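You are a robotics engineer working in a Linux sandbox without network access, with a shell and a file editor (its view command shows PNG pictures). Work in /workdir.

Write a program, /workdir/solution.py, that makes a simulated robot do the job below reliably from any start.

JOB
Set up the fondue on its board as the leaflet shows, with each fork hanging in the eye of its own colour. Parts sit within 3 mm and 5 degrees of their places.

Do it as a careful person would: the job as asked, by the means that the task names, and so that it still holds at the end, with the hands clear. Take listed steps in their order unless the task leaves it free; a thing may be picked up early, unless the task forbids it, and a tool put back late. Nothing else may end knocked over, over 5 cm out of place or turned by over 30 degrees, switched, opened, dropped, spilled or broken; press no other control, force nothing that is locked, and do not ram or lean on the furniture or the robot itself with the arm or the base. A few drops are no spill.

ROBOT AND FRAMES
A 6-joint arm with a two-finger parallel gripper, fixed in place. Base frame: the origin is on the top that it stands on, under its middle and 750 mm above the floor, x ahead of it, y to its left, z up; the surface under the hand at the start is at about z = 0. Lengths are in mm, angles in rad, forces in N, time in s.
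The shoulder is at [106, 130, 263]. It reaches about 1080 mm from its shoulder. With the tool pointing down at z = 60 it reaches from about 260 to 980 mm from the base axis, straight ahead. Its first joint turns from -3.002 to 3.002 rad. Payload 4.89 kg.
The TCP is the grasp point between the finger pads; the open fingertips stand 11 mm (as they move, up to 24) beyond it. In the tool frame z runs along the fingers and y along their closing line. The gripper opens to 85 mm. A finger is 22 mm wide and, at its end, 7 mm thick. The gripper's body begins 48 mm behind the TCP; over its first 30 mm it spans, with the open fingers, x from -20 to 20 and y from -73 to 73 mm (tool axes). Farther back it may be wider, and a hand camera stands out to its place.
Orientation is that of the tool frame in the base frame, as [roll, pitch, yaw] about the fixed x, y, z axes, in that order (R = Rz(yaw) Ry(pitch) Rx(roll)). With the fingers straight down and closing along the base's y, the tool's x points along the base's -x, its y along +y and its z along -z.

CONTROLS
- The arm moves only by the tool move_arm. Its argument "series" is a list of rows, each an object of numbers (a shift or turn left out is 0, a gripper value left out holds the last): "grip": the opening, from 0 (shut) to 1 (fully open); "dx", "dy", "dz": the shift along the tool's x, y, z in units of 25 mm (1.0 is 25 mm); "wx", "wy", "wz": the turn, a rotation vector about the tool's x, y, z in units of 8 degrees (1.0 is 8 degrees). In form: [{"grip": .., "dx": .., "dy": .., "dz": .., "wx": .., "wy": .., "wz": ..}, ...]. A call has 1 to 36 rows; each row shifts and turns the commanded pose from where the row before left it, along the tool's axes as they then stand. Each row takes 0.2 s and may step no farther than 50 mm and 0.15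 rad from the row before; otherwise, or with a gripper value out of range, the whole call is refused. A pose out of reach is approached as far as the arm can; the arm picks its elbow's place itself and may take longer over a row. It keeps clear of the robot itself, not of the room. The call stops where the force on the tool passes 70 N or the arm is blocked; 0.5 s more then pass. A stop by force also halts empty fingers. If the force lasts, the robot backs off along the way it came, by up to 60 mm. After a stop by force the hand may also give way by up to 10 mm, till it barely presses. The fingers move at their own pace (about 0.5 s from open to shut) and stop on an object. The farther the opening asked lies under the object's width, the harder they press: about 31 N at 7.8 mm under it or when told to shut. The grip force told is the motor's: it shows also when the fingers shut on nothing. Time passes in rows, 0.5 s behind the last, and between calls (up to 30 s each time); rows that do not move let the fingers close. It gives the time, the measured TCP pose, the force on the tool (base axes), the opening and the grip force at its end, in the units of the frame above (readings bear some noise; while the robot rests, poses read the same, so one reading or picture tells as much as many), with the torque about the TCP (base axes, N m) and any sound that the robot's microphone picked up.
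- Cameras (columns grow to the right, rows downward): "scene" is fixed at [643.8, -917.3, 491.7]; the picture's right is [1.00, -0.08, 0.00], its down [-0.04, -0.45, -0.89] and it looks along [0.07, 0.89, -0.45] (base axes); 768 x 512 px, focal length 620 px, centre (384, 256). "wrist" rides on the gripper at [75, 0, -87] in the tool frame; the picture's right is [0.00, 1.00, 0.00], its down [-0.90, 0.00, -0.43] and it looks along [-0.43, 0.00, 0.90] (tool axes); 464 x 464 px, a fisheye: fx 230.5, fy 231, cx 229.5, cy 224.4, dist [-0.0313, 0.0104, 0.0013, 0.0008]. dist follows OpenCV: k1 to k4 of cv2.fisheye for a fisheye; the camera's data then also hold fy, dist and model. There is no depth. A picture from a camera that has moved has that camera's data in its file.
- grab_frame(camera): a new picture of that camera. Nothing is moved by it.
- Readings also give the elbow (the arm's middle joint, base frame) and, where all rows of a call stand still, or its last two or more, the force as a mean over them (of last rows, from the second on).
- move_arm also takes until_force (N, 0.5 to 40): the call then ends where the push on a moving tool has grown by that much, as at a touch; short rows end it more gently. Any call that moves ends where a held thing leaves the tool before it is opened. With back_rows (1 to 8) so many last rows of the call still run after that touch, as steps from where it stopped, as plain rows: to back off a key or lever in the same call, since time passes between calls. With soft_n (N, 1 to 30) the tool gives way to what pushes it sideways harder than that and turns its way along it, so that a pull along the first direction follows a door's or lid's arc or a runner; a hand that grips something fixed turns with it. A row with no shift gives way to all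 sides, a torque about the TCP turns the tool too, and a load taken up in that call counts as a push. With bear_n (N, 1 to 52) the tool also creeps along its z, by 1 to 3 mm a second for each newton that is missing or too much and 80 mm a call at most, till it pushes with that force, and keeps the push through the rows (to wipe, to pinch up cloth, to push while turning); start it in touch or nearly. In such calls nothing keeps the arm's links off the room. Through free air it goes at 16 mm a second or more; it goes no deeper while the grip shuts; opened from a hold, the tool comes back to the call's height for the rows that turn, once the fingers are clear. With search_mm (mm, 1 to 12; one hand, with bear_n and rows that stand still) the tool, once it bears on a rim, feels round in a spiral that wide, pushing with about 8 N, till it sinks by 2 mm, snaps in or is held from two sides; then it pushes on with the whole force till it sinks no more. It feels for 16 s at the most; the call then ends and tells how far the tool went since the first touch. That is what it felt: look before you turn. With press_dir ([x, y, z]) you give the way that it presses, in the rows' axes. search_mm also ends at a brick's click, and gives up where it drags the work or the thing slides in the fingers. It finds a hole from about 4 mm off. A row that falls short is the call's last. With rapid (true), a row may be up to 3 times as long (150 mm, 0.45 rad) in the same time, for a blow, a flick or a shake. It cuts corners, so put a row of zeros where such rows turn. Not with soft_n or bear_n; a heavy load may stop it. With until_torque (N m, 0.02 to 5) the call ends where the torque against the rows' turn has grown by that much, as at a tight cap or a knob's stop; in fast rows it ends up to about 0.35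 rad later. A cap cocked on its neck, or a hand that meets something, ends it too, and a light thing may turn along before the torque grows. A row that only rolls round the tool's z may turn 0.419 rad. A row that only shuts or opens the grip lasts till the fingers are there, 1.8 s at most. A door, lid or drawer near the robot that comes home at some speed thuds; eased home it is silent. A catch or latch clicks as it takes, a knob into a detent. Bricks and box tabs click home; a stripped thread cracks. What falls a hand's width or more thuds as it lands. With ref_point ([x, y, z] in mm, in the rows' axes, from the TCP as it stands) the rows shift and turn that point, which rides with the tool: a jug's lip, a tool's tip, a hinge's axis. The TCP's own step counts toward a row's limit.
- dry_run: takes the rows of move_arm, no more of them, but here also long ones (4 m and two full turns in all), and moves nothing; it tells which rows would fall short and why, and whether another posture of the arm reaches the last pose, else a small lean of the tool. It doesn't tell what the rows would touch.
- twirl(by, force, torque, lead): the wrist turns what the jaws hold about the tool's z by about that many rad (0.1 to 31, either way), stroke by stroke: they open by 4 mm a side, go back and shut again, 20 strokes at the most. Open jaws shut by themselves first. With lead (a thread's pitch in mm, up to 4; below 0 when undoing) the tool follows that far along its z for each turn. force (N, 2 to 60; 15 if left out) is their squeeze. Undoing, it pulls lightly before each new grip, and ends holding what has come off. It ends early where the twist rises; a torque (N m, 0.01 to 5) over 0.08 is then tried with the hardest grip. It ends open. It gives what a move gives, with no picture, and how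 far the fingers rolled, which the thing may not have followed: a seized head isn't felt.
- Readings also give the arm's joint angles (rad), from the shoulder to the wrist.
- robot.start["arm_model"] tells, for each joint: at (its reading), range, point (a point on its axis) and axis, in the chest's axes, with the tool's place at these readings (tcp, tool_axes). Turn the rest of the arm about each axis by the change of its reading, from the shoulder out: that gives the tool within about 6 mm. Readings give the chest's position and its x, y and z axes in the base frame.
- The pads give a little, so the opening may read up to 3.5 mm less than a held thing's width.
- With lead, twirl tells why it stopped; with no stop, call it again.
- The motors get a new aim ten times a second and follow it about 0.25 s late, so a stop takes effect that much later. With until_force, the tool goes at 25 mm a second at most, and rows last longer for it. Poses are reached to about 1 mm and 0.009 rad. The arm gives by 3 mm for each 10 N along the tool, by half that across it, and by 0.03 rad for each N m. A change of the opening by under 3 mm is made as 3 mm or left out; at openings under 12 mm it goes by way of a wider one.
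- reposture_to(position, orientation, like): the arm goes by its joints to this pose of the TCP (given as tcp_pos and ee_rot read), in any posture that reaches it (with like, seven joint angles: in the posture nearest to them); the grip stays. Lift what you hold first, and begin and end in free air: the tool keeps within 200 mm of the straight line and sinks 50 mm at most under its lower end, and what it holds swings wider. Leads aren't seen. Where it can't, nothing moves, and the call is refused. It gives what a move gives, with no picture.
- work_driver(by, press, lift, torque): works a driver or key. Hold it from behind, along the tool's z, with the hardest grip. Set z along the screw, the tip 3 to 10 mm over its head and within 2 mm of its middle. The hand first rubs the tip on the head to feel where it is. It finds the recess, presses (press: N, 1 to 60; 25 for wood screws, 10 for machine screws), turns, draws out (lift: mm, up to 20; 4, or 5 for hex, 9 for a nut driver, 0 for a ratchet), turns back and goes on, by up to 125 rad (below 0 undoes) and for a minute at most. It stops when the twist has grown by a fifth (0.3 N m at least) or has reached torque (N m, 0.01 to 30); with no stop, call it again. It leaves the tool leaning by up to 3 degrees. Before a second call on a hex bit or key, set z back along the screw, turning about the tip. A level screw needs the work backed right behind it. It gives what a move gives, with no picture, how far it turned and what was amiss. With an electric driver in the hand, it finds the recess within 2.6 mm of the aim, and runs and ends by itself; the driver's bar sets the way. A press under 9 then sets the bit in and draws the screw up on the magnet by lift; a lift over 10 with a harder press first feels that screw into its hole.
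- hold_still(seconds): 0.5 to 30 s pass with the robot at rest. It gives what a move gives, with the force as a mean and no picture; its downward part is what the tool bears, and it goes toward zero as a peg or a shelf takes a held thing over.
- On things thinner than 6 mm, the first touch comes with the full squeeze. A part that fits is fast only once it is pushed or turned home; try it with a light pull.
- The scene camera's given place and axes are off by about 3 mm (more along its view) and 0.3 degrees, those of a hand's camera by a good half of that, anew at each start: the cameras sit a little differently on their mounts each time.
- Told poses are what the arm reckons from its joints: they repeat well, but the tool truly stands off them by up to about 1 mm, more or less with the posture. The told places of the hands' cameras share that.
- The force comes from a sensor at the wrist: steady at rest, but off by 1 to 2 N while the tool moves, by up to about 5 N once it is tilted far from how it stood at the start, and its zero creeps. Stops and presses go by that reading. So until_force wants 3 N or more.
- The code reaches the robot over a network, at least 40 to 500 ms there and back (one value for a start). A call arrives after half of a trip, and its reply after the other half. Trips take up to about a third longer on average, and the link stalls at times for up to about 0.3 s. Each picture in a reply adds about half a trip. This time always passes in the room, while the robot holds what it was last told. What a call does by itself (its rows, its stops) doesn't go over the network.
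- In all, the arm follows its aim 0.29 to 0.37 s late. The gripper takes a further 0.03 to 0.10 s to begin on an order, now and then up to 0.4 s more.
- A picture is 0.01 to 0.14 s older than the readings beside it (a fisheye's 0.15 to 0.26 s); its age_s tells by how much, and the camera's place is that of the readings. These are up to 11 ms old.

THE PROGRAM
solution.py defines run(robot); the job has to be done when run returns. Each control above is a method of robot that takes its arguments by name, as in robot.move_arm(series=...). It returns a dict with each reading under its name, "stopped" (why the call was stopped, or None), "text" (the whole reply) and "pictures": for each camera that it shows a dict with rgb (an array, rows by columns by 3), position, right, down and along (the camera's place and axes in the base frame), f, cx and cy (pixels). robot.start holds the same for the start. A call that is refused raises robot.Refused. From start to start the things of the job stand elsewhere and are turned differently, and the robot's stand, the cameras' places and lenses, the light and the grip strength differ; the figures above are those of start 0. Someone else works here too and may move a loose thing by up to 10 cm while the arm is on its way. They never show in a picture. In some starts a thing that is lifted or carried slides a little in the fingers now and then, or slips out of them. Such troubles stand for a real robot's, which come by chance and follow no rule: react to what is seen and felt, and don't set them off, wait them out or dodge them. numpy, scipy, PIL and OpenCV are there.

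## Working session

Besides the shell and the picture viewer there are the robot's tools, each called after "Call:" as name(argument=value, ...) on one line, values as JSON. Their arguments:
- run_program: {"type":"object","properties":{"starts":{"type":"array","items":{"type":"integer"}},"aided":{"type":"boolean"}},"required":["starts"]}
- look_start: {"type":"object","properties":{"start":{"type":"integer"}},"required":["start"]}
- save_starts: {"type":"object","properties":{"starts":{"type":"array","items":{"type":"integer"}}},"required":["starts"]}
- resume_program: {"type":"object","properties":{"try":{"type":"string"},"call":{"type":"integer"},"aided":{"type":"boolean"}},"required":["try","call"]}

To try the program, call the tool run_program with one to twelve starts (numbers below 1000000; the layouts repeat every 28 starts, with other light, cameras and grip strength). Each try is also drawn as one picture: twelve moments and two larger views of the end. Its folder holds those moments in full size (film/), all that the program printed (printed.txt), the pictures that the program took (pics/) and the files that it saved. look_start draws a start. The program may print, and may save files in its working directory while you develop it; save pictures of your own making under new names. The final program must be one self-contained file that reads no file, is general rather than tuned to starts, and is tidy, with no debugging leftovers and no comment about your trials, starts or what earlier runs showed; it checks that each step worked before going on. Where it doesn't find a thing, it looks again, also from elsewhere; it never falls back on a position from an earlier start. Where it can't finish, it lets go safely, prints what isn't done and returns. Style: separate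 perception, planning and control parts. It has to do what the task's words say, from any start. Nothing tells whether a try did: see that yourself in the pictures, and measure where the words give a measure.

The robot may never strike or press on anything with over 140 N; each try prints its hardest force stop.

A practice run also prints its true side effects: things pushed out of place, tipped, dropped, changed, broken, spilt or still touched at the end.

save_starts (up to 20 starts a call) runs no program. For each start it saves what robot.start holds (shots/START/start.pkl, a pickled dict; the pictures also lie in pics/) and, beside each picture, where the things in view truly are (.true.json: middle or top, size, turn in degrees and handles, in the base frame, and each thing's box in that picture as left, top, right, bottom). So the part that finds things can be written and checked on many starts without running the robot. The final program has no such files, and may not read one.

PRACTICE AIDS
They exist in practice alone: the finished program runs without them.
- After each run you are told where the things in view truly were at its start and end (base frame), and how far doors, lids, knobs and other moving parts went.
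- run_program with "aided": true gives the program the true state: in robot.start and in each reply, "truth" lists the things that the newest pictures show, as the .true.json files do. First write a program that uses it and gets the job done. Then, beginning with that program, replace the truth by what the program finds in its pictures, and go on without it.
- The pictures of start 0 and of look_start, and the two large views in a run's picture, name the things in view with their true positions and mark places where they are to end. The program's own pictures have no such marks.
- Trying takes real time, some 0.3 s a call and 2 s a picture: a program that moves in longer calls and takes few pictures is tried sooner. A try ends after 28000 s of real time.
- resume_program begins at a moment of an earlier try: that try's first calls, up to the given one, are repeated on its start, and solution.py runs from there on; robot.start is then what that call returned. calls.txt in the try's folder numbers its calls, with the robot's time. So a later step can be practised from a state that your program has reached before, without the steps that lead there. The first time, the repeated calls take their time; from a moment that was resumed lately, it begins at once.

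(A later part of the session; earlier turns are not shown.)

View /tmp/ends.png

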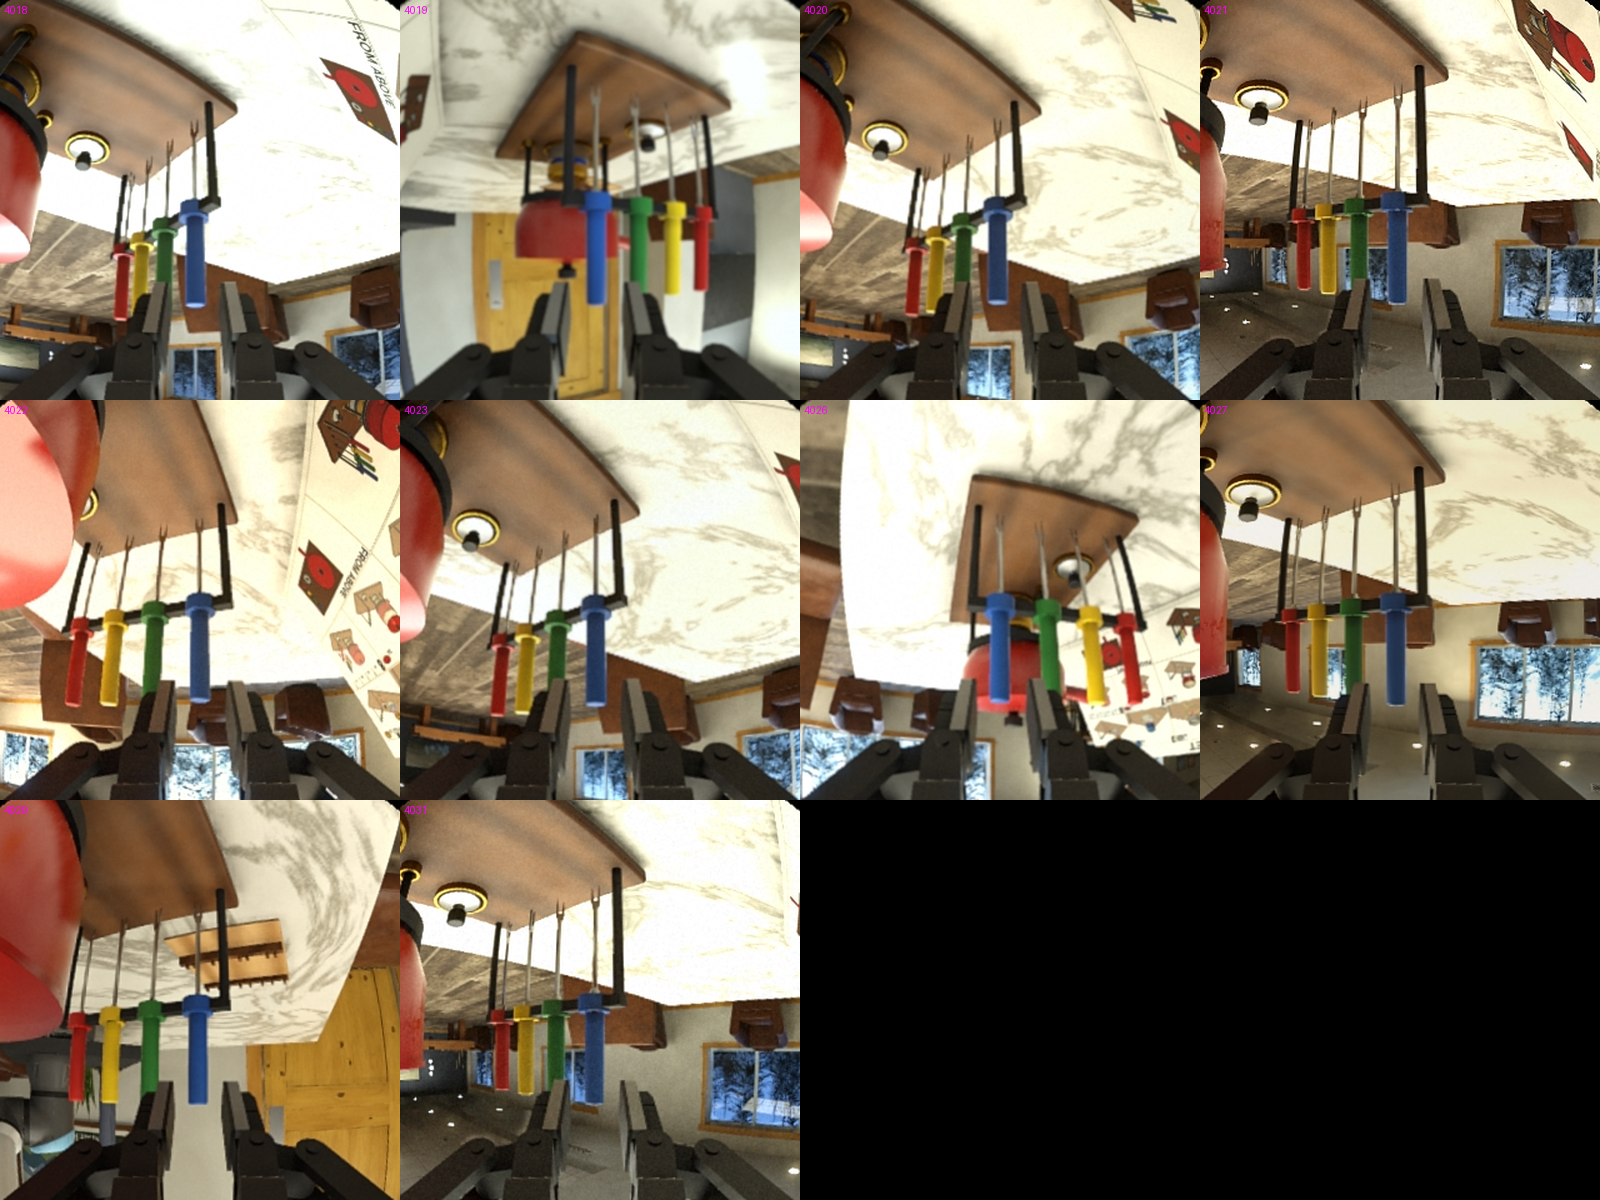

